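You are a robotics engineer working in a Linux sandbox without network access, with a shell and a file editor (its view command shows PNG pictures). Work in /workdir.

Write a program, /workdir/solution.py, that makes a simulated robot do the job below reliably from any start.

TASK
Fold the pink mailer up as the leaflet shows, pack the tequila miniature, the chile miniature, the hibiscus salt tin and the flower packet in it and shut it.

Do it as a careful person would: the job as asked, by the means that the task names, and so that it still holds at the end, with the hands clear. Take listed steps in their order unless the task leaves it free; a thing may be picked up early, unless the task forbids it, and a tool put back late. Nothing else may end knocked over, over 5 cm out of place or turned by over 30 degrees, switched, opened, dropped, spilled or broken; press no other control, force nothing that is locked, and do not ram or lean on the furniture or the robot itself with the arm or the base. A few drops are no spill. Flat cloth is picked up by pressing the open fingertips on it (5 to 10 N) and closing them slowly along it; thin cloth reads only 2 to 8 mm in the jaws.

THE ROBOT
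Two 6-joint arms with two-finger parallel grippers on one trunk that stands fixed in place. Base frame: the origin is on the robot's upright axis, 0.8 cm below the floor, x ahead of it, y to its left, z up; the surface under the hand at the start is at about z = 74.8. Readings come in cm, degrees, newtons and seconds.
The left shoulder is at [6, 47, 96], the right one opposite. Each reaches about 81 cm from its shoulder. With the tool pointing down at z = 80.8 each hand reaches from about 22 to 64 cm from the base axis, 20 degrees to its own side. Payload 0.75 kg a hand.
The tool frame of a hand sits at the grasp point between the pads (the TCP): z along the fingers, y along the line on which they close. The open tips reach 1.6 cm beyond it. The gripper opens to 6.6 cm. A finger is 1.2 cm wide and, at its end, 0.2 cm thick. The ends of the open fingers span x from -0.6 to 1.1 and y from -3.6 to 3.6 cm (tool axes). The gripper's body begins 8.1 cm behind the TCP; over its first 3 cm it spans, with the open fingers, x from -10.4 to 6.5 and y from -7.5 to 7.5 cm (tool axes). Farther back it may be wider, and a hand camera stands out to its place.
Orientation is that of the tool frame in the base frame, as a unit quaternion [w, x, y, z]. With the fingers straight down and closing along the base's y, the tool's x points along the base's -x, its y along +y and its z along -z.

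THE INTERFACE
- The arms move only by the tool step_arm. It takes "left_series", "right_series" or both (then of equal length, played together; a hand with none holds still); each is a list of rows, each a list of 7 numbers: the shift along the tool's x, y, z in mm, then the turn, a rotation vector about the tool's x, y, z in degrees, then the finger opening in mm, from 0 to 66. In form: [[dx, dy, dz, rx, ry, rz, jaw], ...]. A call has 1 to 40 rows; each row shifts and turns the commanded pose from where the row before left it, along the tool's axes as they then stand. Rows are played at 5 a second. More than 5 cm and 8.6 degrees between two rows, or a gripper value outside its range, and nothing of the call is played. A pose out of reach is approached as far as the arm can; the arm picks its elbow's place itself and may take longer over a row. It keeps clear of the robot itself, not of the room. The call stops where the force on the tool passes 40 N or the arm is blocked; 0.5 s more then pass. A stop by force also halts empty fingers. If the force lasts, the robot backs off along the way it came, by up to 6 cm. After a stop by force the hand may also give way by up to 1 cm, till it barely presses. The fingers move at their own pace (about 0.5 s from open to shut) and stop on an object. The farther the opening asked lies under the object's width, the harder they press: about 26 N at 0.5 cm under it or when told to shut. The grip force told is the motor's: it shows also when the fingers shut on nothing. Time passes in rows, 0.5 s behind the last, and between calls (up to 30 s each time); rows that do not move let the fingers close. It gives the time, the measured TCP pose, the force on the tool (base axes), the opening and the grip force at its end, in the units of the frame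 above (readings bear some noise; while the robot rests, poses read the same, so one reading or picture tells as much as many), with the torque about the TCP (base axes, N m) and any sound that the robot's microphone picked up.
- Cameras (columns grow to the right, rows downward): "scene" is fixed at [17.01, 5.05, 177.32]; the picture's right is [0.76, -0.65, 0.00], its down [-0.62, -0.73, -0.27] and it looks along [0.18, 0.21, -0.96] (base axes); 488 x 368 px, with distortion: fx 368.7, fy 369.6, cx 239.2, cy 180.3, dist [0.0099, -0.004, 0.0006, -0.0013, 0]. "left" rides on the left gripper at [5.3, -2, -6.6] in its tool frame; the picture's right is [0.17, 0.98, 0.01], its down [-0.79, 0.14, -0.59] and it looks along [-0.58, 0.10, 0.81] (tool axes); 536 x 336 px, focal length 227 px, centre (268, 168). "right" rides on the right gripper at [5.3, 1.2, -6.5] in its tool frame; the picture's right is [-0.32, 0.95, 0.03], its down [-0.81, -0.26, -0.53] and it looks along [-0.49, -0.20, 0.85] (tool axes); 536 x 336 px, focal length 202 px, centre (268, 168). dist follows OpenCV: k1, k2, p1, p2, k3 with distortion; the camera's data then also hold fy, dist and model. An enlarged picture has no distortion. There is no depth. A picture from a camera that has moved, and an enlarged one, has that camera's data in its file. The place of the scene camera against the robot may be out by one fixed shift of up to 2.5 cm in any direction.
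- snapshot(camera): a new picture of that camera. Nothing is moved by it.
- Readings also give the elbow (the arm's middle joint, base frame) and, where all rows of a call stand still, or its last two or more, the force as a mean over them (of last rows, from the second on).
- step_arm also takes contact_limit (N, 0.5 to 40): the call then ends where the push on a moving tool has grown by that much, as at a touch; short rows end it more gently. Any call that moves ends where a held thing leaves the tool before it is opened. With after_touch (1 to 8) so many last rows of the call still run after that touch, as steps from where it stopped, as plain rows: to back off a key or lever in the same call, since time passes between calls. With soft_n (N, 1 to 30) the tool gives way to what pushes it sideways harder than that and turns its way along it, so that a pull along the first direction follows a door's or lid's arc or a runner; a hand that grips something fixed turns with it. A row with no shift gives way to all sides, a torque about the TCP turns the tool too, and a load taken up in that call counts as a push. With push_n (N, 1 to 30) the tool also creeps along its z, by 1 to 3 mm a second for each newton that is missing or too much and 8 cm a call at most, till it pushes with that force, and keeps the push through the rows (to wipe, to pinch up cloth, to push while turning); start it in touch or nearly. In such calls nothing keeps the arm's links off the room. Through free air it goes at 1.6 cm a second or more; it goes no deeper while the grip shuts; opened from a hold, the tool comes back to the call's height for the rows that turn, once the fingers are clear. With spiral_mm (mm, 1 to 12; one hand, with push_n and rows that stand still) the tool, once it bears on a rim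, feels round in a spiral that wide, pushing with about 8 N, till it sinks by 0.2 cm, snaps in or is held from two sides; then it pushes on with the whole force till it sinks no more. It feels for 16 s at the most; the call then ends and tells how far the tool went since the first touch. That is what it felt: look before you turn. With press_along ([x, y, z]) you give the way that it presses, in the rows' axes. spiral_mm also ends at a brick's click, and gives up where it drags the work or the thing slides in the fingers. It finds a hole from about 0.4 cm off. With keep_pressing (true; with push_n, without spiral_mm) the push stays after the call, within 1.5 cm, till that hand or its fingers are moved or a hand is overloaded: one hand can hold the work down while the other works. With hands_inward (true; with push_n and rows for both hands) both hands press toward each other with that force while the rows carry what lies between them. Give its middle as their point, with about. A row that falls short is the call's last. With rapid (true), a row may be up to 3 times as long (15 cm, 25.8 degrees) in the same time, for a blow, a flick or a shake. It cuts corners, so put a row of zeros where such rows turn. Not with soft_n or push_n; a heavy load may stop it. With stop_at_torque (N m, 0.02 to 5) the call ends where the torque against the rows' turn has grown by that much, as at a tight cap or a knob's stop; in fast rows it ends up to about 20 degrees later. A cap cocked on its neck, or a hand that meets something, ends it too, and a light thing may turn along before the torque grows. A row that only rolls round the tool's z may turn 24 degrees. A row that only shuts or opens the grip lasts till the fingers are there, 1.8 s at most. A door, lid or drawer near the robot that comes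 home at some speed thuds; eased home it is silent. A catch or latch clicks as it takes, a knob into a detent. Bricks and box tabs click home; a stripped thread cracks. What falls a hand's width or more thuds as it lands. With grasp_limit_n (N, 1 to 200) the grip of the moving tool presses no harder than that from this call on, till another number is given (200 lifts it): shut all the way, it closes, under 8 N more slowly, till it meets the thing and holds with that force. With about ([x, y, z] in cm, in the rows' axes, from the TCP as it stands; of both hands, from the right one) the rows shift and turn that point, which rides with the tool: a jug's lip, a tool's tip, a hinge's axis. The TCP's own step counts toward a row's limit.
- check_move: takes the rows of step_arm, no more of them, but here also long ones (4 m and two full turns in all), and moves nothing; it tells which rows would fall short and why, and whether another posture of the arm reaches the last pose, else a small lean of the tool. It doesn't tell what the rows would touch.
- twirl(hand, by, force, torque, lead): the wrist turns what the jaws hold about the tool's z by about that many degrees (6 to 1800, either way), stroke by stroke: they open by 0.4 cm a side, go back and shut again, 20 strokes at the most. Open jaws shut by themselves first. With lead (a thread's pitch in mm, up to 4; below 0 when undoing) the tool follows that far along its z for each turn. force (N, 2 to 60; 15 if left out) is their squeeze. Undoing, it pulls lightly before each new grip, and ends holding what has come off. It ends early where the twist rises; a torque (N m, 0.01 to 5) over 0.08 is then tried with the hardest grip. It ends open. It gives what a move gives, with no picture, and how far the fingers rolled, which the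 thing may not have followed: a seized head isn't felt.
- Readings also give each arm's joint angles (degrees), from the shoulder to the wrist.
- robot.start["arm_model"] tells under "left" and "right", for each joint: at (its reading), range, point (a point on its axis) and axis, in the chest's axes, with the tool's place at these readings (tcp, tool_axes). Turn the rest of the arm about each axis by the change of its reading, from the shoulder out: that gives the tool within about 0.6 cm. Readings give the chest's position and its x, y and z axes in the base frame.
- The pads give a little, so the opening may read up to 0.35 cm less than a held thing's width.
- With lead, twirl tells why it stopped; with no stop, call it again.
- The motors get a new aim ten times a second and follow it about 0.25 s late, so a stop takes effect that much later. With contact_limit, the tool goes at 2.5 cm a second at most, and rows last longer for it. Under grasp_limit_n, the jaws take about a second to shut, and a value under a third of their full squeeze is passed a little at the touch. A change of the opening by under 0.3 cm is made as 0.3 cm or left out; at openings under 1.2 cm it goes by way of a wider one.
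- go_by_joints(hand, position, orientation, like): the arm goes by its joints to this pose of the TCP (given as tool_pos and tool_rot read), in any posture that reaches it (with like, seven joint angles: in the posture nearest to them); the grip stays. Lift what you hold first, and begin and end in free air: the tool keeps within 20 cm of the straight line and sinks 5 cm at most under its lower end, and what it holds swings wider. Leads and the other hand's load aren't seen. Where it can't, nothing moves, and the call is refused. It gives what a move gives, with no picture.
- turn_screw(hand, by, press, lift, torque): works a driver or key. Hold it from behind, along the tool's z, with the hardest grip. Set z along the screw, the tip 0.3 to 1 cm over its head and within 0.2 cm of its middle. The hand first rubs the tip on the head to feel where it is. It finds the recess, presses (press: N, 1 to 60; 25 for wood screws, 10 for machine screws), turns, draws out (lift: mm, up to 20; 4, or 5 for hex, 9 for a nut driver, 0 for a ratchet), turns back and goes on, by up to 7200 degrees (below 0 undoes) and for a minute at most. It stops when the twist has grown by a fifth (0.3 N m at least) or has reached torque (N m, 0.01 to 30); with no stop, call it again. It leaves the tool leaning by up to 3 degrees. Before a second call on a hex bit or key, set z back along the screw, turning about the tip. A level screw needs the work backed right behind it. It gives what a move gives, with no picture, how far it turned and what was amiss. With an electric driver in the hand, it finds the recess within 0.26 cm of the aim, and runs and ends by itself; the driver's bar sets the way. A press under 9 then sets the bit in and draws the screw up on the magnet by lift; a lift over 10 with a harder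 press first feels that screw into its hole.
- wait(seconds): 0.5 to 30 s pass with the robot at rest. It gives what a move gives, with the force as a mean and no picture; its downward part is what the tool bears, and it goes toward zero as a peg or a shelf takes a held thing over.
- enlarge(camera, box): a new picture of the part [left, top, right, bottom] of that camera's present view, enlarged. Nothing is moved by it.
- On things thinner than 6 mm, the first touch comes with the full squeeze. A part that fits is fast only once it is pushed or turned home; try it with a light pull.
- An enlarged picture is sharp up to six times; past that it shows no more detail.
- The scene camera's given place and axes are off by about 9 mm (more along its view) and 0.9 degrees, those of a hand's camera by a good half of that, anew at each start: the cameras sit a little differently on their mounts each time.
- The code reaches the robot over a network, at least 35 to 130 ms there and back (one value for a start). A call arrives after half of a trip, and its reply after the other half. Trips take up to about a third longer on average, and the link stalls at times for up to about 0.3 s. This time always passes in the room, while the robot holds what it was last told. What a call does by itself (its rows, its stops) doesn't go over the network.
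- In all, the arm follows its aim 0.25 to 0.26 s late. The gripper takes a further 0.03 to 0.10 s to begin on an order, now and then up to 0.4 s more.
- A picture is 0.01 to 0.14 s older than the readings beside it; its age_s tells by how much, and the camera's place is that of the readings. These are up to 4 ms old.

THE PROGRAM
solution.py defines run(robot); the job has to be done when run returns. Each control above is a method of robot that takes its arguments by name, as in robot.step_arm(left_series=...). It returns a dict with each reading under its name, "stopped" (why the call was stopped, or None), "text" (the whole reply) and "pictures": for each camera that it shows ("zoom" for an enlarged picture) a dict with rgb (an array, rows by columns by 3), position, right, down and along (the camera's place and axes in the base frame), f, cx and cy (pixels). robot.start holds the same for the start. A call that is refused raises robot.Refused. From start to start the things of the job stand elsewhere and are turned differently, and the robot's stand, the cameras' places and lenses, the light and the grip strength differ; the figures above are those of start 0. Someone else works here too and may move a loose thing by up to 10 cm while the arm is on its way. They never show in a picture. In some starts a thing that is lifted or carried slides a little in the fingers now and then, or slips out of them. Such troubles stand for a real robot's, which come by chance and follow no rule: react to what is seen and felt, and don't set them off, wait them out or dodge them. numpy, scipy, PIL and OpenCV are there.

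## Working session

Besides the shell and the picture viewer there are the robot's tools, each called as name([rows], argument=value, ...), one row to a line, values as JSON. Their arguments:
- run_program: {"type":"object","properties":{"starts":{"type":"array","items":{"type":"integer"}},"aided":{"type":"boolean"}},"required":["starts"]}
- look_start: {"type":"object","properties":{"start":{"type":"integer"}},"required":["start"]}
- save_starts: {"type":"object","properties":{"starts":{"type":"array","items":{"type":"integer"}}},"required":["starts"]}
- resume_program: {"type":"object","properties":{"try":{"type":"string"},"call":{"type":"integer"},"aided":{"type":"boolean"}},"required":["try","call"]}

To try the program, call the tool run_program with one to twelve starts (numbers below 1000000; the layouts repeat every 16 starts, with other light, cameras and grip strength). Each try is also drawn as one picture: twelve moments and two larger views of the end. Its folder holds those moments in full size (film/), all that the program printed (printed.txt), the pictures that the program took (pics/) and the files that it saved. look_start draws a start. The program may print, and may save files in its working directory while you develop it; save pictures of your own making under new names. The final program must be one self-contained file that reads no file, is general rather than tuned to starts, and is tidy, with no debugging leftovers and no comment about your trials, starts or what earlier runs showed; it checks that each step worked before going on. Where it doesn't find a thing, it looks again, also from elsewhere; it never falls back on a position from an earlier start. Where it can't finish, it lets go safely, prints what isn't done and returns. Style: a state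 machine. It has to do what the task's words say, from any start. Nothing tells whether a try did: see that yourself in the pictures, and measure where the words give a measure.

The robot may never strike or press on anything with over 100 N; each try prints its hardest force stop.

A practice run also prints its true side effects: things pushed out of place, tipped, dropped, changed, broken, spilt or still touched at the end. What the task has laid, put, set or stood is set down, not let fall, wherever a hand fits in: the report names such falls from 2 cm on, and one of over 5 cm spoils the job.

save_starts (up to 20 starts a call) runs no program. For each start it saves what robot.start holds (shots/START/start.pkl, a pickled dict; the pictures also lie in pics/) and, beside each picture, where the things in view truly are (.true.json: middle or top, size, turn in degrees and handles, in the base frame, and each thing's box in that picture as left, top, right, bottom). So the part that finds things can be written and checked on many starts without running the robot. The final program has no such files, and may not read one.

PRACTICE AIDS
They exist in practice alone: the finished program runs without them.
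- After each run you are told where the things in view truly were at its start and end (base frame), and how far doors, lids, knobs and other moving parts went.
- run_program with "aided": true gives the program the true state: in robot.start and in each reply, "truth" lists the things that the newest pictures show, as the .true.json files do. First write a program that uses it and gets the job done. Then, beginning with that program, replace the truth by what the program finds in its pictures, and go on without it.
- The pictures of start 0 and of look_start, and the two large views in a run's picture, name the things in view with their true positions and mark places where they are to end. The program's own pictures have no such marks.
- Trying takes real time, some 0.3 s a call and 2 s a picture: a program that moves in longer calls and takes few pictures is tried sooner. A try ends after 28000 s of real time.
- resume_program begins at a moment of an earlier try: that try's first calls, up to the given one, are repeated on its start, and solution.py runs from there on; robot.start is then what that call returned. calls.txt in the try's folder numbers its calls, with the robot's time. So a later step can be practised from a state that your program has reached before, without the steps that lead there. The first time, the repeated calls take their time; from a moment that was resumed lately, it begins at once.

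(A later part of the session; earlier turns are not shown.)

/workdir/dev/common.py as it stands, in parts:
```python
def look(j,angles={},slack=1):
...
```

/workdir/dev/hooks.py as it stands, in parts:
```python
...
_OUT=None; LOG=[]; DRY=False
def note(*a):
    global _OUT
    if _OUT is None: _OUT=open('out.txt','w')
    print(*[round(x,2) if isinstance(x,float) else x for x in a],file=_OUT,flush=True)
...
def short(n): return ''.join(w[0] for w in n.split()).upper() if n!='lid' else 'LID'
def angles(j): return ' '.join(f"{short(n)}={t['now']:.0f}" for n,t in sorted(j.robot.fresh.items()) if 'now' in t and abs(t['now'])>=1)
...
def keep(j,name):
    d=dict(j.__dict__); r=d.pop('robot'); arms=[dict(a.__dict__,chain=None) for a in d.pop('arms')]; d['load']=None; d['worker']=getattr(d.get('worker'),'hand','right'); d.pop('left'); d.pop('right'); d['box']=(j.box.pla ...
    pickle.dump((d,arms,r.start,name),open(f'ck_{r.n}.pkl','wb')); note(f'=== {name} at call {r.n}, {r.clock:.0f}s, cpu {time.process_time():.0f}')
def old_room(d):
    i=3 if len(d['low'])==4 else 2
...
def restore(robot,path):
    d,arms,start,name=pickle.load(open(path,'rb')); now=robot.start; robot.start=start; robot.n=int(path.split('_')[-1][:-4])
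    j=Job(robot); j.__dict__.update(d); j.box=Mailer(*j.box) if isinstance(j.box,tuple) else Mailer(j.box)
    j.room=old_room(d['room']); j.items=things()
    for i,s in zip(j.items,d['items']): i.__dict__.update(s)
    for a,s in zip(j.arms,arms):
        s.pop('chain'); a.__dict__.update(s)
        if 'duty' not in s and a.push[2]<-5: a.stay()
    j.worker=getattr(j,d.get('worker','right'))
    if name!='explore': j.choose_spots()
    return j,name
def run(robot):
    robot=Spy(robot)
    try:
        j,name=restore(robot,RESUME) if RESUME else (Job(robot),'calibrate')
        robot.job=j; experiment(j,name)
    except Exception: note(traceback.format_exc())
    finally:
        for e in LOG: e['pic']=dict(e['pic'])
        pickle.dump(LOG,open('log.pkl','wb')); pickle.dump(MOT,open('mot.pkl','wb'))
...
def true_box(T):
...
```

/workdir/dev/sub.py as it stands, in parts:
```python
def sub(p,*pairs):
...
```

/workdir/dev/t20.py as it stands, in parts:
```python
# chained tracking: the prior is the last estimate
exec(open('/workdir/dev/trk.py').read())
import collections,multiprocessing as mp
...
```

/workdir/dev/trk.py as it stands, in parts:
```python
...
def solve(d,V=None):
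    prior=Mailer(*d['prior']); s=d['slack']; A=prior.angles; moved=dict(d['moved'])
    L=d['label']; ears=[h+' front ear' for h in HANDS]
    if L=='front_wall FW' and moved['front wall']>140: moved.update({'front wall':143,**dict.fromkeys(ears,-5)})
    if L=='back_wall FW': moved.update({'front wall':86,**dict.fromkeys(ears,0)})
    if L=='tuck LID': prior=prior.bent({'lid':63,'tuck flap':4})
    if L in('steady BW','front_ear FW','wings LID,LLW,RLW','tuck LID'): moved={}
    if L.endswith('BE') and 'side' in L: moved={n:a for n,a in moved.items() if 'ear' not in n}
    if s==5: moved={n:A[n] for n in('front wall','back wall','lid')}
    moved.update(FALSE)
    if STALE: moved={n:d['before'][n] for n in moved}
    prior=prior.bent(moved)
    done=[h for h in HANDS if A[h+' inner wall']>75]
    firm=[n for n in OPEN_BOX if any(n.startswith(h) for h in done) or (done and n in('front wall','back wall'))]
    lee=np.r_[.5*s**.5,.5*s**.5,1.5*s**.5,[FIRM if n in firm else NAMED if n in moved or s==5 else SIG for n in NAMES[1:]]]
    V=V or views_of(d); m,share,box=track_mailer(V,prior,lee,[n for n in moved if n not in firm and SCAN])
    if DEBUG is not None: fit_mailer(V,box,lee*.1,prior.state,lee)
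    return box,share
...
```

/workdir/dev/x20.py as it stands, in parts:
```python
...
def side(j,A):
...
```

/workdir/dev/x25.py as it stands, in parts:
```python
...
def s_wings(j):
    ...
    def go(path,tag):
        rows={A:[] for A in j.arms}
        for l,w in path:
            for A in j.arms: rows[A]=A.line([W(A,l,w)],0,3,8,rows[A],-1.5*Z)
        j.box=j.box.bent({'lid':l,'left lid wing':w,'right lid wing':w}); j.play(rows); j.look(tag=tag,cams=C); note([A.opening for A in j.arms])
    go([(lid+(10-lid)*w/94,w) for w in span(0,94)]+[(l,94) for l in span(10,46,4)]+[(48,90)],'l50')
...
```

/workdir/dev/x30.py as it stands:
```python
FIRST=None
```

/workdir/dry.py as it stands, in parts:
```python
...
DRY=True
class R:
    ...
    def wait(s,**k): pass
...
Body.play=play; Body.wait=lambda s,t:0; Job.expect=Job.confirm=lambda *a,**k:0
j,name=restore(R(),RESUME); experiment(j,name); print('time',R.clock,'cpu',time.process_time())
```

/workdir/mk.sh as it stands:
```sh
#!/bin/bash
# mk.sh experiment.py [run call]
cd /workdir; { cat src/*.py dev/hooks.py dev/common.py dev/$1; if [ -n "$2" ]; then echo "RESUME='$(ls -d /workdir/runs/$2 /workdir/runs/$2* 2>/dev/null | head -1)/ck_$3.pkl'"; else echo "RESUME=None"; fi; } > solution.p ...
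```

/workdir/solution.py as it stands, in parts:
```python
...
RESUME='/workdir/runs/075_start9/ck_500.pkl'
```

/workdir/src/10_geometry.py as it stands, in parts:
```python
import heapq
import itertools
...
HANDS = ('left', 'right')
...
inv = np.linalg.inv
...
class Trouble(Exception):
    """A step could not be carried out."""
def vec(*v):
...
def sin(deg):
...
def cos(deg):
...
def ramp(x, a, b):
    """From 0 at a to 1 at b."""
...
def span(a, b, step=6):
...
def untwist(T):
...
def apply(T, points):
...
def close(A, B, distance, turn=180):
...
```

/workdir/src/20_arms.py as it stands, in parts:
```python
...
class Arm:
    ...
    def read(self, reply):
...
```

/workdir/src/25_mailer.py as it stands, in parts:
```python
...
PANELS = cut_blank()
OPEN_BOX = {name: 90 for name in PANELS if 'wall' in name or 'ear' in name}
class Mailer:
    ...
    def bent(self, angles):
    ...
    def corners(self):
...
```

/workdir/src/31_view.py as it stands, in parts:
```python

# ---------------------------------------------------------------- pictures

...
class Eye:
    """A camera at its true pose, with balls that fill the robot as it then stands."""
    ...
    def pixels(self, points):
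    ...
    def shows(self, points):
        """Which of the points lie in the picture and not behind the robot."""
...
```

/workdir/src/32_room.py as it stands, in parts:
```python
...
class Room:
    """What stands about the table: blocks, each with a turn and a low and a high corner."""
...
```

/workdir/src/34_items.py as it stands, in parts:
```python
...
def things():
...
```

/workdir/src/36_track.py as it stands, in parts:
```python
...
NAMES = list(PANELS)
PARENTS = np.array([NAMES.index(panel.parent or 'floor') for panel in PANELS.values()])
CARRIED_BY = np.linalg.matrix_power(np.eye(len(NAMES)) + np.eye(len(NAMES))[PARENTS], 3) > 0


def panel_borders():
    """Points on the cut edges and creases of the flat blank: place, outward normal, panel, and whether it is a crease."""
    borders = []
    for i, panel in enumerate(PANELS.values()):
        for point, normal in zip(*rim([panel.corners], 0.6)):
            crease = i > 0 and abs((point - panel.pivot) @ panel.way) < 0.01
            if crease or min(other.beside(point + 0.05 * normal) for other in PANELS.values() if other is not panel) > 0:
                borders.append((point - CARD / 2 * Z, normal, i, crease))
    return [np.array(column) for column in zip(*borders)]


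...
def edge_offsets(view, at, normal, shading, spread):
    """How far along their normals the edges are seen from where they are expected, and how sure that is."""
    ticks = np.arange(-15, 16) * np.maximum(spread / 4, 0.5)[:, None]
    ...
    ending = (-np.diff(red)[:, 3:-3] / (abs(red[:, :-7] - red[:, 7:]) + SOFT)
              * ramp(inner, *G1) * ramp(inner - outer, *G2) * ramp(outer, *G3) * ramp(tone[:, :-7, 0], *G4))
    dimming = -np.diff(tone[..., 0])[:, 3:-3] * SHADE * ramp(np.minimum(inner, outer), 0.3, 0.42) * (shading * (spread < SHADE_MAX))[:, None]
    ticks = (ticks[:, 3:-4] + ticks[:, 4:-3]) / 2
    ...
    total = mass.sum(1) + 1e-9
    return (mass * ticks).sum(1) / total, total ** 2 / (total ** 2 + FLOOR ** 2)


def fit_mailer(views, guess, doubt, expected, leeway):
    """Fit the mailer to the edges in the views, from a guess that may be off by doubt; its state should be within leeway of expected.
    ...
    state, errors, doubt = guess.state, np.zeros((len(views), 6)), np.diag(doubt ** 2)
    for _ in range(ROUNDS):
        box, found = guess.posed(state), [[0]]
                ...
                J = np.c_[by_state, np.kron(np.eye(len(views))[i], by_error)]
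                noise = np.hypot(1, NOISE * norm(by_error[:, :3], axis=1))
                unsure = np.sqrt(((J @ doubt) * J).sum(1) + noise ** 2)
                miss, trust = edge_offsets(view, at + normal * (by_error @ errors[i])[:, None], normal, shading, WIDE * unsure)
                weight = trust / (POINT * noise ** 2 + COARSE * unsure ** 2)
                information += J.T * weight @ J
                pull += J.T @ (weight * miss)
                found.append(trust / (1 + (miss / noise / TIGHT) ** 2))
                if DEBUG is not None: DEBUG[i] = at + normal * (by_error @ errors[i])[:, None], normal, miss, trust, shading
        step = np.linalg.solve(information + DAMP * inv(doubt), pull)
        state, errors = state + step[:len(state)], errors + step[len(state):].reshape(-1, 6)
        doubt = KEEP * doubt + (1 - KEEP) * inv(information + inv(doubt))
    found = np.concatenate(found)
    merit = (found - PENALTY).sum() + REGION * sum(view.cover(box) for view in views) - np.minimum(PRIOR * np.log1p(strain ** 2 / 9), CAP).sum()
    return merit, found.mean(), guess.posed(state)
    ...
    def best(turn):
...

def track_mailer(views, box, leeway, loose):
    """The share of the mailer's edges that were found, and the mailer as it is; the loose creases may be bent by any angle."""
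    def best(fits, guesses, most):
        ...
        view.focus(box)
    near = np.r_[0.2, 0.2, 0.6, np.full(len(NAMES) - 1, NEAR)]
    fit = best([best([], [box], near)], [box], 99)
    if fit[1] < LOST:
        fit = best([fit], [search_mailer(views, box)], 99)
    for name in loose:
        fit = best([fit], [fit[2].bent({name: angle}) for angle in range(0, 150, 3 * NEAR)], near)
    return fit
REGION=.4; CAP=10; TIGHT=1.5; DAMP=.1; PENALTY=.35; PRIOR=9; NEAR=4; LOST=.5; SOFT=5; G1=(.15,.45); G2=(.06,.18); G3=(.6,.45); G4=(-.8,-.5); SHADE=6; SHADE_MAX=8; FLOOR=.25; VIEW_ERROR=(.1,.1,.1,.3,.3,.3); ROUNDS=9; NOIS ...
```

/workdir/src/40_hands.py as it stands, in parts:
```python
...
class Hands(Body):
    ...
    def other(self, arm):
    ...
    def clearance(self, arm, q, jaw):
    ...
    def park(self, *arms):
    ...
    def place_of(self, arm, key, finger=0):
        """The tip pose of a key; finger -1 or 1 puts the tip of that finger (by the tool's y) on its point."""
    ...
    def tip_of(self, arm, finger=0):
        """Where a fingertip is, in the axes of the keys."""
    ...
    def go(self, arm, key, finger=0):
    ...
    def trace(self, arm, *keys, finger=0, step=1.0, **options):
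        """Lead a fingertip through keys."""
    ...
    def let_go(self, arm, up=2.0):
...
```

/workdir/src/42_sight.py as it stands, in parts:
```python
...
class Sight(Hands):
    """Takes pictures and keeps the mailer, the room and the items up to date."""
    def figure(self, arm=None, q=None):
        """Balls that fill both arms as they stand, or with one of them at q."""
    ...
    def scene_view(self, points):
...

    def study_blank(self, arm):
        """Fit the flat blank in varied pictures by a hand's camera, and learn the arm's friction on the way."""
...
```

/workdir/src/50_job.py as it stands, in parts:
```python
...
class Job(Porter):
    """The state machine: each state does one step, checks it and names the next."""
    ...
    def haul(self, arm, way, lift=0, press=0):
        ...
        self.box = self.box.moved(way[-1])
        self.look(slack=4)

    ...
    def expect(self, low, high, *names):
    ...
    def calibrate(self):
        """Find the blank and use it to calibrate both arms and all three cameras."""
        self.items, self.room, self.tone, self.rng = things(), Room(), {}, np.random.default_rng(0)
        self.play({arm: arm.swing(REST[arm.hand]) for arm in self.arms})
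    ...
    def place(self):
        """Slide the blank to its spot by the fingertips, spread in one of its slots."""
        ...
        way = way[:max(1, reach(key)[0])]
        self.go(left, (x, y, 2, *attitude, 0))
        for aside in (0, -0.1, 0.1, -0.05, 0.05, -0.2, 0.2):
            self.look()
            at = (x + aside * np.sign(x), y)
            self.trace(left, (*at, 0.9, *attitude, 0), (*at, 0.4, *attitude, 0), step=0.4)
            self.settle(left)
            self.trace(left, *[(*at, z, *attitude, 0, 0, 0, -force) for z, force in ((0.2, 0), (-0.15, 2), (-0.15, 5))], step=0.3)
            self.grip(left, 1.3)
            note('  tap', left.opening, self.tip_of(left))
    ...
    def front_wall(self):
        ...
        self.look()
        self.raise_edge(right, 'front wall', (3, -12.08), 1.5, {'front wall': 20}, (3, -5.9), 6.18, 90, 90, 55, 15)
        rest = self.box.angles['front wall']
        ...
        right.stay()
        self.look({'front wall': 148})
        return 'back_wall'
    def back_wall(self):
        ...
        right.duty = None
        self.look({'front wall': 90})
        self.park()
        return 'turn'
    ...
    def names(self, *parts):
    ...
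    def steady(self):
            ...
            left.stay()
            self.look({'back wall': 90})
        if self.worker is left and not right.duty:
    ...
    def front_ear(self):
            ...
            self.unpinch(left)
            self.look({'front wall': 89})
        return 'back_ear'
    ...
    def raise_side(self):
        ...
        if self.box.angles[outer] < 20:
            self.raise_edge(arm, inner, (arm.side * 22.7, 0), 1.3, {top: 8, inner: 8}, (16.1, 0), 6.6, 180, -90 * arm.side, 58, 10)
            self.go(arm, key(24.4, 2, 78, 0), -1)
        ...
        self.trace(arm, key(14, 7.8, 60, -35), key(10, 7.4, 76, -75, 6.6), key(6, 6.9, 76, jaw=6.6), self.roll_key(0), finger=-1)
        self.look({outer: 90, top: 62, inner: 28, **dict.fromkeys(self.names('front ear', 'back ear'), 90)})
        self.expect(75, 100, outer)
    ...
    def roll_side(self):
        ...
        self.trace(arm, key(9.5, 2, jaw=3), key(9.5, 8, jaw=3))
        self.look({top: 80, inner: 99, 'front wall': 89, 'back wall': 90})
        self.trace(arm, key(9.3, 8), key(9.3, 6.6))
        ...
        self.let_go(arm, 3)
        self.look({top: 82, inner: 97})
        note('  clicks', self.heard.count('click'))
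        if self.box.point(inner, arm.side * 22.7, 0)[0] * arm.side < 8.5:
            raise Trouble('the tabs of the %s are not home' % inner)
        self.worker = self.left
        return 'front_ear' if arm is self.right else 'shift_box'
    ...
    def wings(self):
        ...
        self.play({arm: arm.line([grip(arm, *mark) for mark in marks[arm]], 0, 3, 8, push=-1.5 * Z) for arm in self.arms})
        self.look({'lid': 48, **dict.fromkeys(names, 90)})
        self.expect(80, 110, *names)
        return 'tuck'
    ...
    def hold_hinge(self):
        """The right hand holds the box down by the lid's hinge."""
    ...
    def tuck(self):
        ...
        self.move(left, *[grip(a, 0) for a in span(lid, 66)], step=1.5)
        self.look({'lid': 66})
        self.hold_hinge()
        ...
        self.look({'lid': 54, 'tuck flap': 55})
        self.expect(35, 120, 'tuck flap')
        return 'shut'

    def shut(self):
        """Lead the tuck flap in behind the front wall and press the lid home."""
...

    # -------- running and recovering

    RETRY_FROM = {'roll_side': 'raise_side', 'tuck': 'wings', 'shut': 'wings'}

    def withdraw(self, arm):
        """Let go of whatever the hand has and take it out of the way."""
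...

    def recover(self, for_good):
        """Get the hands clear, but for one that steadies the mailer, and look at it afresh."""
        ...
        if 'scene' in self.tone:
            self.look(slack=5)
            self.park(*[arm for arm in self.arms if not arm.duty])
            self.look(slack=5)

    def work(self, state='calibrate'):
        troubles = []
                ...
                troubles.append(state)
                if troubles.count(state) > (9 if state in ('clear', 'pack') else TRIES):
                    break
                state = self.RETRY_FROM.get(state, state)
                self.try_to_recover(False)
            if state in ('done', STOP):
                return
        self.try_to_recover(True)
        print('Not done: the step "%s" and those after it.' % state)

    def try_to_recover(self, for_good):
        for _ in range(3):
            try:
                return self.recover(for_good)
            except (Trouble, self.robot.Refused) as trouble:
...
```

```bash
cd /workdir && mkdir -p old/v7 && cp src/* old/v7/ && cat dev/sub.py && cat > /tmp/e.py <<'E'
exec(open('dev/sub.py').read())
sub('36',
"CARRIED_BY = np.linalg.matrix_power(np.eye(len(NAMES)) + np.eye(len(NAMES))[PARENTS], 3) > 0\n",
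"CARRIED_BY = np.linalg.matrix_power(np.eye(len(NAMES)) + np.eye(len(NAMES))[PARENTS], 3) > 0\nVIEW_ERROR = (0.1, 0.1, 0.1, 0.3, 0.3, 0.3)    # of a calibrated camera's place and turn\n",
"+ SOFT)\n              * ramp(inner, *G1) * ramp(inner - outer, *G2) * ramp(outer, *G3) * ramp(tone[:, :-7, 0], *G4))",
"+ 5)\n              * ramp(inner, 0.15, 0.45) * ramp(inner - outer, 0.06, 0.18) * ramp(outer, 0.6, 0.45) * ramp(tone[:, :-7, 0], -0.8, -0.5))",
"* SHADE * ramp","* 6 * ramp","spread < SHADE_MAX","spread < 8","FLOOR ** 2","0.25 ** 2","range(ROUNDS)","range(9)","NOISE * norm","0.05 * norm",
"WIDE * unsure","1.5 * unsure","POINT * noise ** 2 + COARSE * unsure ** 2","2 * noise ** 2 + unsure ** 2","/ TIGHT)","/ 1.5)",
"                if DEBUG is not None: DEBUG[i] = at + normal * (by_error @ errors[i])[:, None], normal, miss, trust, shading\n","",
"DAMP * inv","0.1 * inv","KEEP * doubt + (1 - KEEP) * inv","0.35 * doubt + 0.65 * inv",
"(found - PENALTY).sum() + REGION * sum","(found - 0.35).sum() + 0.4 * sum","PRIOR * np.log1p(strain ** 2 / 9), CAP)","9 * np.log1p(strain ** 2 / 9), 10)",
'''"""The share of the mailer's edges that were found, and the mailer as it is; the loose creases may be bent by any angle."""''',
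'''"""The best of several fits: from where the mailer should be, from where it seems to be, and from all angles of its loose creases."""''',
"np.full(len(NAMES) - 1, NEAR)","np.full(len(NAMES) - 1, 4)","fit[1] < LOST","fit[1] < 0.5","3 * NEAR","12")
s=open('src/36_track.py').read(); s=s[:s.index('\n\nREGION=')]; open('src/36_track.py','w').write(s)

sub('42',
"    def study_blank(self, arm):",
'''    def look(self, loose=(), held=(), slack=1):
        """Measure the mailer afresh, given the angles of creases that are held and the likely ones of those that were let go."""
        box = self.box.bent({**dict(held), **dict(loose)})
        loose = [name for name in dict(loose) if name not in self.locked]
        leeway = np.r_[vec(0.5, 0.5, 1.5) * slack, [0.4 if name in self.locked else 8 if name in loose else 1.5 for name in NAMES[1:]]]
        _, share, box = track_mailer([self.scene_view(box.corners()), *map(self.hand_view, self.arms)], box, leeway, loose)
        note('  share', share)
        if share < 0.3:
            raise Trouble('the mailer does not look as it should')
        self.box = box

    def study_blank(self, arm):''')
sub('50',
"        self.look(slack=4)","        self.look(slack=2)",
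"self.items, self.room, self.tone, self.rng = things(), Room(), {}, np.random.default_rng(0)",
"self.items, self.room, self.tone, self.locked, self.rng = things(), Room(), {}, [], np.random.default_rng(0)",
"""        self.go(left, (x, y, 2, *attitude, 0))
        for aside in (0, -0.1, 0.1, -0.05, 0.05, -0.2, 0.2):
            self.look()
""","""        self.go(left, (x, y, 2, *attitude, 0))
        start = self.box.place
        for aside in (0, -0.1, 0.1, -0.05, 0.05, -0.2, 0.2, -0.3, 0.3):
            self.look()
            if not close(self.box.place, start, 2.5, 8):
                self.park(left)
                return 'clear'
""",
"(3, -12.08), 1.5,","(3, -12.08), 1.5,",
"        self.look({'front wall': 148})","        self.look({'front wall': 143, 'left front ear': -5, 'right front ear': -5})",
"        self.look({'front wall': 90})\n        self.park()","        self.look({'front wall': 86, 'left front ear': 0, 'right front ear': 0})\n        self.park()",
"            self.look({'back wall': 90})","            self.look(held={'back wall': 90})",
"            self.look({'front wall': 90})","            self.look(held={'front wall': 90})",
"            self.look({'front wall': 89})","            self.look(held={'front wall': 88})",
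"(arm.side * 22.7, 0), 1.3,","(arm.side * 22.7, 0), 1.45,",
"self.look({outer: 90, top: 62, inner: 28, **dict.fromkeys(self.names('front ear', 'back ear'), 90)})",
"self.look({outer: 90}, {top: 72, inner: 18, **dict.fromkeys(self.names('front ear', 'back ear'), 90)})",
"self.look({top: 80, inner: 99, 'front wall': 89, 'back wall': 90})","self.look(held={top: 80, inner: 99, 'front wall': 89, 'back wall': 90})",
"""        self.look({top: 82, inner: 97})
        note('  clicks', self.heard.count('click'))
        if self.box.point(inner, arm.side * 22.7, 0)[0] * arm.side < 8.5:
            raise Trouble('the tabs of the %s are not home' % inner)
""","""        self.look({inner: 97}, {top: 83})
        note('  clicks', self.heard.count('click'), self.box.point(inner, arm.side * 22.7, 0)[0] * arm.side)
        if self.box.point(inner, arm.side * 22.7, 0)[0] * arm.side < (7.5 if self.heard.count('click') > 1 else 8.5):
            raise Trouble('the tabs of the %s are not home' % inner)
        self.locked += [name for name in OPEN_BOX if not name.startswith(self.other(arm).hand)]
        self.box = self.box.bent({name: OPEN_BOX[name] for name in self.locked})
""",
"self.look({'lid': 48, **dict.fromkeys(names, 90)})","self.look({'lid': 48}, dict.fromkeys(names, 90))",
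"self.expect(80, 110, *names)","self.expect(35, 90, 'lid')",
"self.look({'lid': 66})","self.look(held={'lid': 63, 'tuck flap': 4})",
("    def shut(self):","    # -------- running and recovering"),
'''    def lead_in(self):
        """Lead the tuck flap in behind the front wall."""
        def key(lid, angle, out, force, jaw, press):
            point = self.box.bent({'lid': lid, 'tuck flap': angle}).point('tuck flap', 0, 27, -0.5 - out)
            return (*point, 100, 55, -90, jaw, 0, -force * cos(lid + angle), -force * sin(lid + angle) - press)

        self.hold_hinge()
        rest = self.box.angles['lid'], self.box.angles['tuck flap']
        marks = [(*rest, 0, 1, 6.4, 0), (55, 113, 0, 5, 6.4, 0), (55, 113, 0, 4, 3.7, 0), (62, 113, 0, 3, 3.7, 4), (69, 108, 0, 2, 3.7, 4)]
        self.go(self.left, key(*rest, 2, 0, 6.4, 0), 1)
        for a, b in zip(marks, marks[1:]):
            self.trace(self.left, *[key(*mark) for mark in np.linspace(a, b, 6)], finger=1, step=0.5)
        self.trace(self.left, key(69, 102, 0, 0, 6, 0), key(64, 102, 3, 0, 6, 0), finger=1)
        self.look({'lid': 71, 'tuck flap': 101})
        if not self.tucked_in():
            raise Trouble('the tuck flap is not behind the front wall')
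        return 'shut'

    def tucked_in(self):
        _, y, z = self.box.point('tuck flap', 0, 29.2)
        return y > -6.5 and z < 6

    def shut(self):
        """Press the lid home, and look at it from the side."""
        left, right = self.arms

        def key(lid, out=0, force=0):
            return (*self.box.bent({'lid': lid}).point('lid', 0, 22.3, -0.5 - out), 100, 70, -90, 0, 0, 0, -force)

        if not self.tucked_in():
            return 'wings'
        self.hold_hinge()
        lid = min(85, self.box.angles['lid'] - 3)
        self.go(left, key(lid, 2))
        self.trace(left, *[key(a, 0, 3) for a in span(lid, 90, 3)], key(90, 0, 6), key(90, 0, 12))
        self.wait(10)
        note('  pressed', self.tip_of(left))
        self.let_go(right)
        self.let_go(left)
        self.box = self.box.bent({'lid': 90, 'tuck flap': 90})
        self.park(right)
        self.go(left, (19, -2, 8, 180, 25, 0, 6.6))
        self.look({'lid': 90})
        self.park(left)
        self.expect(85, 105, 'lid')
        return 'done'

''',
("    RETRY_FROM = {","    def withdraw"),
'''    RETRY_FROM = {'roll_side': 'raise_side', 'tuck': 'wings', 'lead_in': 'shut'}
    BENDS = {'lift_lid': 'lid$', 'front_wall': 'front wall', 'back_wall': 'front wall|back wall|lid$', 'turn': 'front wall',
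             'front_ear': 'front', 'back_ear': 'back', 'raise_side': 'outer|top|inner', 'roll_side': 'outer|top|inner',
             'wings': 'lid', 'tuck': 'lid$|tuck', 'lead_in': 'lid$|tuck', 'shut': 'lid$'}

''',
"    def recover(self, for_good):","    def recover(self, state, for_good):",
"""            self.look(slack=5)
            self.park(*[arm for arm in self.arms if not arm.duty])
            self.look(slack=5)
""","""            for idle in ([], [arm for arm in self.arms if not arm.duty]):
                for arm in idle:
                    self.park(arm)
                self.look({name: angle for name, angle in self.box.angles.items() if re.search(self.BENDS.get(state, '^$'), name)}, slack=2)
""",
"""                state = self.RETRY_FROM.get(state, state)
                self.try_to_recover(False)
""","""                self.try_to_recover(state, False)
                state = self.RETRY_FROM.get(state, state)
""","self.try_to_recover(True)","self.try_to_recover(state, True)","def try_to_recover(self, for_good)","def try_to_recover(self, state, for_good)","self.recover(for_good)","self.recover(state, for_good)")
E
python3 /tmp/e.py; tail -5 src/36_track.py; grep -n "def span" -A5 src/10_geometry.py
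```

```text
def sub(p,*pairs):
    import glob
    p=glob.glob('/workdir/src/'+p+'*')[0] if p[0].isdigit() else '/workdir/'+p
    s=open(p).read()
    for a,b in zip(pairs[::2],pairs[1::2]):
        if isinstance(a,tuple):
            i=s.index(a[0]); k=s.index(a[1],i) if a[1] else len(s); s=s[:i]+b+s[k:]
        else:
            assert s.count(a)==1,(s.count(a),a); s=s.replace(a,b)
    open(p,'w').write(s)
    if fit[1] < 0.5:
        fit = best([fit], [search_mailer(views, box)], 99)
    for name in loose:
        fit = best([fit], [fit[2].bent({name: angle}) for angle in range(0, 150, 12)], near)
    return fit
53:def span(a, b, step=6):
54-    return np.linspace(a, b, math.ceil(abs(b - a) / step) + 1)
55-
56-
57-def rot(turn):
58-    """Rotation matrix of a rotation vector."""
```

```bash
cd /workdir && cat > /tmp/e.py <<'E'
exec(open('dev/sub.py').read())
sub('36',"def track_mailer(views, box, leeway, loose):","def track_mailer(views, box, leeway):",
"""    for name in loose:
        fit = best(""","""    for name, play in sorted(zip(NAMES[1:], leeway[3:]), key=lambda crease: -crease[1]):
        if play > (1 if fit[1] < 0.4 else 5):
            fit = best(""")
sub('42',"""        loose = [name for name in dict(loose) if name not in self.locked]
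""","","_, share, box = track_mailer([self.scene_view(box.corners()), *map(self.hand_view, self.arms)], box, leeway, loose)",
"_, share, self.box = track_mailer([self.scene_view(box.corners()), *map(self.hand_view, self.arms)], box, leeway)",
"        note('  share', share)\n","        note(share=share)\n","        self.box = box\n","")
sub('10',"import heapq","import contextlib\nimport heapq")
sub('50',"""        self.expect(35, 120, 'tuck flap')
        return 'shut'""","""        self.expect(35, 120, 'tuck flap')
        return 'lead_in'""",
("            for idle in ([]","    def work("),
"""            creases = [name for name in PANELS if re.search(self.BENDS.get(state, '^$'), name)]
            with contextlib.suppress(Trouble):
                self.look({name: self.box.angles[name] for name in creases}, slack=2)
            self.park(*[arm for arm in self.arms if not arm.duty])
            self.look({name: self.box.angles[name] for name in creases}, slack=2)

""","else TRIES):","else 3):","if state in ('done', STOP):","if state == 'done':")
open('src/50_job.py','a').write('''

def run(robot):
    Job(robot).work()
''')
sub('dev/hooks.py',"def note(*a):\n    global _OUT\n","def note(*a,share=None):\n    global _OUT,SHARE\n    if share is not None: SHARE=share; return\n",
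"note(f'=== {name} at call {r.n}, {r.clock:.0f}s, cpu {time.process_time():.0f}')","note(f'=== {name} at call {r.n}, {r.clock:.0f}s, cpu {time.process_time():.0f}')\n    if name==STOP: raise SystemError('stop')",
"    j.worker=getattr(j,d.get('worker','right'))\n","    j.worker=getattr(j,d.get('worker','right'))\n    if 'locked' not in d: j.locked=[n for h in HANDS if j.box.angles[h+' inner wall']>75 for n in OPEN_BOX if not n.startswith(HANDS[h=='left'])]\n")
sub('dev/trk.py',"m,share,box=track_mailer(V,prior,lee,[n for n in moved if n not in firm and SCAN])\n    if DEBUG is not None: fit_mailer(V,box,lee*.1,prior.state,lee)","m,share,box=track_mailer(V,prior,lee)")
open('dev/common.py','w').write('''_look=Sight.look
def look(j,loose=(),held=(),slack=1):
    named={**dict(held),**dict(loose)}
    if DRY: j.box=j.box.bent(named); return
    import sys; tag=sys._getframe(1).f_code.co_name; j.robot.tag=tag; n0=len(LOG); was=j.box; j.box=j.box.bent(named)
    try: _look(j,loose,held,slack)
    finally:
        j.robot.tag=''; fresh={}; err=''; A=j.box.angles
        for e in LOG[n0:]: fresh.update(e['truth']); e.update(look=n0,moved=dict(loose),slack=slack,locked=list(j.locked),fit=(j.box.place,dict(A)))
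        if 'pink mailer' in fresh:
            T=true_box(fresh)
            if not hasattr(j,'bridge'): j.bridge=was.place@inv(T)
            j.real={**getattr(j,'real',was.angles),**{n:t['now'] for n,t in fresh.items() if 'now' in t}}
            for e in LOG[n0:]: e.update(true=(j.bridge@T,dict(j.real)))
            e=untwist(inv(j.bridge@T)@j.box.place); err=f'| err {e[0]:+.2f} {e[1]:+.2f} {e[5]:+.1f} '+' '.join(f'{short(n)}{v-j.real[n]:+.0f}' for n,v in A.items() if abs(v-j.real[n])>(3 if n in loose else 6) and n not in j.locked)
        ch=' '.join(f"{short(n)}={v:.0f}" for n,v in A.items() if n in named or abs(v-was.angles[n])>=4)
        note(f'[{j.robot.n}] {tag}:',ch,'|',untwist(inv(was.place)@j.box.place)[[0,1,5]].round(1),f'{SHARE:.2f}',err)
Job.look=look
STOP=None
def experiment(j,name):
    j.work(globals().get('FIRST') or name)
''')
E
python3 /tmp/e.py; sed -i "s/^def note(\*a):/def note(*a,**k):/" dry.py; cat dryall.sh; ./dryall.sh shift_box "lead_in|shut|Error|TROUBLE|Not|done" runs/075_start12 runs/075_start4 | cut -c1-160 | head -50
```

```text
#!/bin/bash
# dryall.sh state pattern runs...
cd /workdir; st=$1; pat=$2; shift 2
for s in "$@"; do c=$(grep -m1 "=== $st" runs/$s/out.txt | awk '{print $5}' | tr -d ,); echo "## $s"; ./mk.sh x30.py $s $c; ./dry.py -q -n 2>&1 | grep -E "$pat" | cut -c1-150; done
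## runs/075_start12
FileNotFoundError: [Errno 2] No such file or directory: '/ck_.pkl'
## runs/075_start4
FileNotFoundError: [Errno 2] No such file or directory: '/ck_.pkl'grep: runs/runs/075_start12/out.txt: No such file or directory
grep: runs/runs/075_start4/out.txt: No such file or directory
```

```bash
cd /workdir && ./dryall.sh wings "lead_in|shut|Error|TROUBLE|Not|done" 075_start12 075_start4 075_start13; ./dryall.sh front_ear "Error|TROUBLE|Not|==" 075_start12
```

```text
## 075_start12
== lead_in
lead_in:2087 trace l n=6 [ 72  26 108 -52  40  11] mailer:fing -0.6@4
== shut
== done
## 075_start4
== lead_in
lead_in:2087 trace l n=6 [ 72  25 108 -51  41  10] mailer:fing -0.6@4
== shut
== done
## 075_start13
== lead_in
lead_in:2087 trace l n=6 [ 71  27 108 -52  39  11] mailer:fing -0.6@3
== shut
== done
## 075_start12
== back_ear
== raise_side
== roll_side
== front_ear
== back_ear
== raise_side
== roll_side
== shift_box
== pack
== pack
== pack
== pack
== pack
== wings
== tuck
== lead_in
== shut
== done
```

```bash
cd /workdir && cat > /tmp/t.py <<'E'
import sys; sys.argv=['x','-q']
src=open('/workdir/dry.py').read(); exec(src[:src.index('j,name=restore')])
j,name=restore(R(),RESUME); j.box=j.box.bent({'lid':90,'tuck flap':90,'left lid wing':90,'right lid wing':90}); L=j.left
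for key in [(19,-2,8,180,25,0,6.6),(19,-2,6,180,20,0,6.6),(17,-2,5,180,20,0,6.6),(19,-2,5,180,25,90,6.6),(19,-2,5,180,25,-90,6.6),(19,-2,6,150,25,90,0),(19,-2,6,210,25,90,0),(19,-2,6,150,25,-90,0),(19,-2,6,210,25,-90,0),(19,-2,6,180,55,165,6.6),(19,-2,6,180,55,-165,6.6)]:
    T=j.place_of(L,key); q=L.solve(T)
    if q is None: print(key,None); continue
    C=T@L.mount; eye=Eye(j.robot.start['pictures']['left'],C,*j.figure(L,q)); P=apply(j.box.place,[(-9,-5.5,6),(0,-5.5,6),(9,-5.5,6),(-9,5.5,6),(-10,-6,0),(-10,6,0)])
    print(key,q.round(),round(j.clearance(L,q,key[6]),1),(inv(j.box.place)@C)[:3,3],eye.shows(P)*1,eye.pixels(P[0]))
E
./mk.sh x30.py 075_start12 643; python3 /tmp/t.py
```

```text
(19, -2, 8, 180, 25, 0, 6.6) [   3.   26.  139.   86.   65. -164.] 6.4 [-28.23  -3.42   7.28] [1 1 1 1 0 1] [204.66  84.28]
(19, -2, 6, 180, 20, 0, 6.6) [   1.   34.  137.   88.   70. -171.] 3.5 [-28.13  -3.42   4.47] [1 1 1 1 1 1] [202.07  98.71]
(17, -2, 5, 180, 20, 0, 6.6) None
(19, -2, 5, 180, 25, 90, 6.6) [  2.  33. 137.  88.  65. -79.] 2.0 [-25.7   -6.56   9.69] [0 0 0 1 1 0] [184.48 -16.56]
(19, -2, 5, 180, 25, -90, 6.6) [  2.  33. 138.  89.  65. 100.] 2.0 [-26.9    2.56   7.12] [1 1 1 0 1 0] [302.55 129.23]
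(19, -2, 6, 150, 25, 90, 0) [ 12.  30. 156. 134.  69. -95.] 3.9 [-22.53  -9.3   10.69] [0 0 0 1 0 1] [ 236.98 -140.05]
(19, -2, 6, 210, 25, 90, 0) [  6.  38. 116.  58.  77. -65.] 3.9 [-27.08  -2.59  10.69] [1 1 1 0 1 0] [192.17  77.41]
(19, -2, 6, 150, 25, -90, 0) [ 14.  30. 157. 136.  70.  85.] -0.1 [-28.12  -2.     8.12] [0 0 0 1 0 1] [264.35 180.78]
(19, -2, 6, 210, 25, -90, 0) [  6.  37. 117.  58.  77. 114.] 3.9 [-23.56   5.9    8.12] [1 0 0 0 1 0] [320.08  58.32]
(19, -2, 6, 180, 55, 165, 6.6) [ 17.  14. 137.  65.  37.  36.] 5.6 [-19.72  -1.81  15.34] [0 0 0 0 1 0] [ 345.58 -123.84]
(19, -2, 6, 180, 55, -165, 6.6) [ 17.  13. 137.  66.  37.  66.] 5.6 [-20.32   0.55  14.92] [0 0 0 0 1 0] [403.64 -23.79]
```

```bash
cd /workdir && sed -i 's/(19, -2, 8, 180, 25, 0, 6.6)/(16, -3, 10, 180, 32, 15, 6.6)/' src/50_job.py && sed -i 's/^for key in .*/for key in [(16,-3,10,180,32,15,6.6)]:/' /tmp/t.py && ./mk.sh x30.py 075_start12 643; python3 /tmp/t.py; ./mk.sh x30.py
```

```text
(16, -3, 10, 180, 32, 15, 6.6) [  12.   16.  141.   87.   56. -137.] 5.7 [-24.97  -5.55  10.85] [1 1 1 1 0 1] [220.51  57.71]
```

run_program(starts=[0,1,2,3,5,7,8,13,14,10], aided=true)

```text
start 0: the program ran to its end; ended at 1102 s after 636 calls; force stops 0; side effects: none; picture: runs/076_start0/film.png
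truly, at the start (base frame, cm): pink mailer middle [42.5, 23.2, 75.0], turned 86.0 degrees; tequila miniature middle [30.9, -17.4, 75.7], turned 110.0 degrees; pink mailer inside top [42.1, 23.2, 75.1], turned 86.0 degrees; chile miniature middle [24.7, 41.4, 75.7], turned 115.0 degrees; hibiscus salt tin middle [53.7, -7.2, 75.7], turned 24.0 degrees; flower packet middle [60.6, 41.6, 75.8], turned -106.0 degrees; pink mailer left inner wall middle [41.0, 3.6, 75.0], turned to 0.0 degrees (shut 90.0, open 0.0); pink mailer left wall top middle [41.3, 6.9, 75.0], turned to 0.0 degrees (shut 90.0, open 0.0); pink mailer left back ear middle [32.8, 11.8, 75.0], turned to 0.0 degrees (shut 90.0, open 0.0); pink mailer left outer wall middle [41.5, 10.3, 75.0], turned to -0.0 degrees (shut 90.0, open 0.0); pink mailer left lid wing middle [23.9, 13.6, 75.0], turned to 0.0 degrees (shut 90.0, open 0.0); pink mailer right back ear middle [34.6, 35.9, 75.0], turned to 0.0 degrees (shut 90.0, open 0.0); pink mailer left front ear middle [50.4, 10.5, 75.0], turned to -0.0 degrees (shut 90.0, open 0.0); pink mailer right outer wall middle [43.4, 36.1, 75.0], turned to -0.0 degrees (shut 90.0, open 0.0); pink mailer right wall top middle [43.7, 39.4, 75.0], turned to 0.0 degrees (shut 90.0, open 0.0); pink mailer right inner wall middle [43.9, 42.8, 75.0], turned to 0.0 degrees (shut 90.0, open 0.0)
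truly, at the end (base frame, cm): pink mailer middle [36.1, 6.5, 75.0], turned -96.0 degrees; pink mailer right wall top middle [35.2, -3.0, 81.1], turned to 87.7 degrees (shut 90.0, open 0.0); pink mailer left wall top middle [37.1, 16.0, 81.1], turned to 88.9 degrees (shut 90.0, open 0.0); pink mailer left outer wall middle [37.1, 16.3, 78.1], turned to 89.5 degrees (shut 90.0, open 0.0); pink mailer right outer wall middle [35.2, -3.3, 78.1], turned to 89.5 degrees (shut 90.0, open 0.0); pink mailer left lid wing middle [37.0, 15.2, 78.6], turned to 89.0 degrees (shut 90.0, open 0.0); pink mailer right lid wing middle [35.3, -2.2, 78.6], turned to 89.0 degrees (shut 90.0, open 0.0); pink mailer left inner wall middle [37.0, 15.6, 78.1], turned to 90.4 degrees (shut 90.0, open 0.0); pink mailer right inner wall middle [35.3, -2.6, 78.1], turned to 91.6 degrees (shut 90.0, open 0.0); vodka bottle middle [35.6, -57.5, 93.0], turned -47.0 degrees; pink mailer lid middle [36.2, 6.5, 80.8], turned to 91.1 degrees (shut 90.0, open 0.0); pink mailer front wall middle [30.2, 7.1, 78.0], turned to 89.1 degrees (shut 90.0, open 0.0); pink mailer tuck flap middle [30.5, 7.1, 77.9], turned to 88.5 degrees (shut 90.0, open 0.0)
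truly, parts that move: pink mailer left inner wall turns from 90 (shut) to 0 (open) degrees: 0 at the start, 0 to 109.8 on the way, 90.4 at the end; pink mailer left wall top turns from 90 (shut) to 0 (open) degrees: 0 at the start, 0 to 98.7 on the way, 88.9 at the end; pink mailer left back ear turns from 90 (shut) to 0 (open) degrees: 0 at the start, -14.8 to 142.7 on the way, 89.5 at the end; pink mailer left outer wall turns from 90 (shut) to 0 (open) degrees: -0 at the start, -0 to 90.4 on the way, 89.5 at the end; pink mailer left lid wing turns from 90 (shut) to 0 (open) degrees: 0 at the start, -2.4 to 90.3 on the way, 89 at the end; pink mailer right back ear turns from 90 (shut) to 0 (open) degrees: 0 at the start, -14.8 to 148.1 on the way, 89.5 at the end; pink mailer left front ear turns from 90 (shut) to 0 (open) degrees: -0 at the start, -17.3 to 150.2 on the way, 89.5 at the end; pink mailer right outer wall turns from 90 (shut) to 0 (open) degrees: -0 at the start, -0 to 90.4 on the way, 89.5 at the end
pack: the flower packet is not where it was
pack: the left hand cannot reach [60.5 42.3 77.5]

start 1: the program ran to its end; ended at 1124 s after 637 calls; force stops 0; side effects: none; picture: runs/076_start1/film.png
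truly, at the start (base frame, cm): pink mailer middle [30.9, 24.3, 75.1], turned -102.0 degrees; tequila miniature middle [36.8, -13.8, 75.8], turned 98.0 degrees; pink mailer inside top [31.3, 24.2, 75.3], turned -102.0 degrees; chile miniature middle [43.0, -0.8, 75.8], turned -175.0 degrees; hibiscus salt tin middle [32.1, 51.8, 75.8], turned 100.0 degrees; flower packet middle [39.8, 55.1, 75.9], turned 7.0 degrees; pink mailer right inner wall middle [26.9, 5.1, 75.1], turned to 0.0 degrees (shut 90.0, open 0.0); pink mailer right back ear middle [37.1, 10.6, 75.1], turned to 0.0 degrees (shut 90.0, open 0.0); pink mailer right wall top middle [27.6, 8.4, 75.1], turned to 0.0 degrees (shut 90.0, open 0.0); pink mailer right outer wall middle [28.3, 11.7, 75.1], turned to -0.0 degrees (shut 90.0, open 0.0); pink mailer right lid wing middle [46.1, 9.9, 75.1], turned to 0.0 degrees (shut 90.0, open 0.0); pink mailer right front ear middle [19.8, 14.3, 75.1], turned to -0.0 degrees (shut 90.0, open 0.0); pink mailer back wall middle [39.7, 22.4, 75.1], turned to -0.0 degrees (shut 90.0, open 0.0); pink mailer lid middle [48.3, 20.6, 75.1], turned to -0.0 degrees (shut 90.0, open 0.0); pink mailer left wall top middle [34.3, 40.2, 75.1], turned to 0.0 degrees (shut 90.0, open 0.0); pink mailer left inner wall middle [35.0, 43.5, 75.1], turned to 0.0 degrees (shut 90.0, open 0.0)
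truly, at the end (base frame, cm): pink mailer middle [36.3, 6.5, 75.1], turned -94.0 degrees; pink mailer right wall top middle [35.7, -3.0, 81.3], turned to 80.4 degrees (shut 90.0, open 0.0); pink mailer left wall top middle [36.8, 16.0, 81.3], turned to 83.7 degrees (shut 90.0, open 0.0); pink mailer right front ear middle [32.4, -2.8, 78.1], turned to 89.5 degrees (shut 90.0, open 0.0); pink mailer left outer wall middle [36.9, 16.3, 78.2], turned to 89.6 degrees (shut 90.0, open 0.0); pink mailer right outer wall middle [35.7, -3.3, 78.2], turned to 89.6 degrees (shut 90.0, open 0.0); pink mailer left front ear middle [33.5, 16.2, 78.1], turned to 89.5 degrees (shut 90.0, open 0.0); pink mailer right lid wing middle [35.8, -2.2, 78.7], turned to 89.0 degrees (shut 90.0, open 0.0); pink mailer right inner wall middle [35.7, -2.6, 78.3], turned to 98.8 degrees (shut 90.0, open 0.0); pink mailer left lid wing middle [36.8, 15.2, 78.7], turned to 89.0 degrees (shut 90.0, open 0.0); pink mailer left inner wall middle [36.8, 15.6, 78.3], turned to 95.6 degrees (shut 90.0, open 0.0); dry vermouth bottle middle [61.1, -42.2, 112.8], turned -138.0 degrees; vodka bottle middle [50.8, -50.0, 94.3], turned -120.0 degrees; pink mailer lid middle [36.3, 6.5, 81.0], turned to 91.2 degrees (shut 90.0, open 0.0); pink mailer front wall middle [30.3, 6.9, 78.1], turned to 89.2 degrees (shut 90.0, open 0.0); pink mailer tuck flap middle [30.6, 6.8, 78.0], turned to 88.3 degrees (shut 90.0, open 0.0)
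truly, parts that move: pink mailer right inner wall turns from 90 (shut) to 0 (open) degrees: 0 at the start, 0 to 110.6 on the way, 98.8 at the end; pink mailer right back ear turns from 90 (shut) to 0 (open) degrees: 0 at the start, -12.5 to 141.5 on the way, 89.5 at the end; pink mailer right wall top turns from 90 (shut) to 0 (open) degrees: 0 at the start, 0 to 94.8 on the way, 80.4 at the end; pink mailer right outer wall turns from 90 (shut) to 0 (open) degrees: -0 at the start, -0 to 90.4 on the way, 89.6 at the end; pink mailer right lid wing turns from 90 (shut) to 0 (open) degrees: 0 at the start, -0.5 to 90.2 on the way, 89 at the end; pink mailer right front ear turns from 90 (shut) to 0 (open) degrees: -0 at the start, -11.7 to 155 on the way, 89.5 at the end; pink mailer back wall turns from 90 (shut) to 0 (open) degrees: -0 at the start, -0 to 142 on the way, 91.1 at the end; pink mailer lid turns from 90 (shut) to 0 (open) degrees: -0 at the start, -20 to 91.2 on the way, 91.2 at the end

start 2: the program ran to its end; ended at 1213 s after 721 calls; force stops 0; side effects: none; picture: runs/076_start2/film.png
truly, at the start (base frame, cm): pink mailer middle [33.3, 10.9, 75.0], turned -62.0 degrees; tequila miniature middle [39.2, 41.6, 75.7], turned 13.0 degrees; pink mailer inside top [33.7, 11.1, 75.1], turned -62.0 degrees; chile miniature middle [47.6, -13.5, 75.7], turned 60.0 degrees; hibiscus salt tin middle [55.8, 39.6, 75.8], turned -11.0 degrees; flower packet middle [30.3, -12.3, 75.8], turned -153.0 degrees; pink mailer right front ear middle [31.3, -3.9, 75.0], turned to -0.0 degrees (shut 90.0, open 0.0); pink mailer left lid wing middle [43.8, 29.0, 75.0], turned to 0.0 degrees (shut 90.0, open 0.0); pink mailer right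 outer wall middle [39.5, -0.4, 75.0], turned to -0.0 degrees (shut 90.0, open 0.0); pink mailer right wall top middle [41.1, -3.4, 75.0], turned to 0.0 degrees (shut 90.0, open 0.0); pink mailer left back ear middle [35.3, 25.8, 75.0], turned to 0.0 degrees (shut 90.0, open 0.0); pink mailer right inner wall middle [42.7, -6.3, 75.0], turned to 0.0 degrees (shut 90.0, open 0.0); pink mailer left inner wall middle [24.0, 28.2, 75.0], turned to 0.0 degrees (shut 90.0, open 0.0); pink mailer left wall top middle [25.6, 25.2, 75.0], turned to 0.0 degrees (shut 90.0, open 0.0); pink mailer front wall middle [25.5, 6.7, 75.0], turned to 0.0 degrees (shut 90.0, open 0.0); pink mailer right back ear middle [46.8, 4.5, 75.0], turned to 0.0 degrees (shut 90.0, open 0.0)
truly, at the end (base frame, cm): pink mailer middle [39.2, 7.1, 75.0], turned -92.0 degrees; tequila miniature middle [38.9, 10.3, 76.0], turned -90.0 degrees; hibiscus salt tin middle [38.9, 9.8, 77.8], turned -70.0 degrees; flower packet middle [38.8, 4.1, 77.8], turned -90.0 degrees; pink mailer left lid wing middle [40.7, 16.1, 85.3], turned to 81.7 degrees (shut 90.0, open 0.0); pink mailer right lid wing middle [39.9, -2.0, 85.3], turned to 81.7 degrees (shut 90.0, open 0.0); pink mailer left wall top middle [39.6, 16.6, 81.1], turned to 86.6 degrees (shut 90.0, open 0.0); pink mailer tuck flap middle [38.5, 7.1, 93.7], turned to -0.9 degrees (shut 90.0, open 0.0); pink mailer right wall top middle [38.8, -2.4, 81.2], turned to 80.9 degrees (shut 90.0, open 0.0); pink mailer left outer wall middle [39.6, 17.0, 78.1], turned to 89.5 degrees (shut 90.0, open 0.0); pink mailer left inner wall middle [39.6, 16.2, 78.1], turned to 92.8 degrees (shut 90.0, open 0.0); vodka bottle middle [36.7, -54.7, 93.3], turned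 -120.0 degrees; pink mailer right outer wall middle [38.8, -2.7, 78.1], turned to 89.6 degrees (shut 90.0, open 0.0); pink mailer right inner wall middle [38.8, -2.0, 78.2], turned to 98.4 degrees (shut 90.0, open 0.0); pink mailer lid middle [42.3, 7.0, 86.2], turned to 26.1 degrees (shut 90.0, open 0.0); pink mailer front wall middle [33.3, 7.3, 78.0], turned to 89.5 degrees (shut 90.0, open 0.0)
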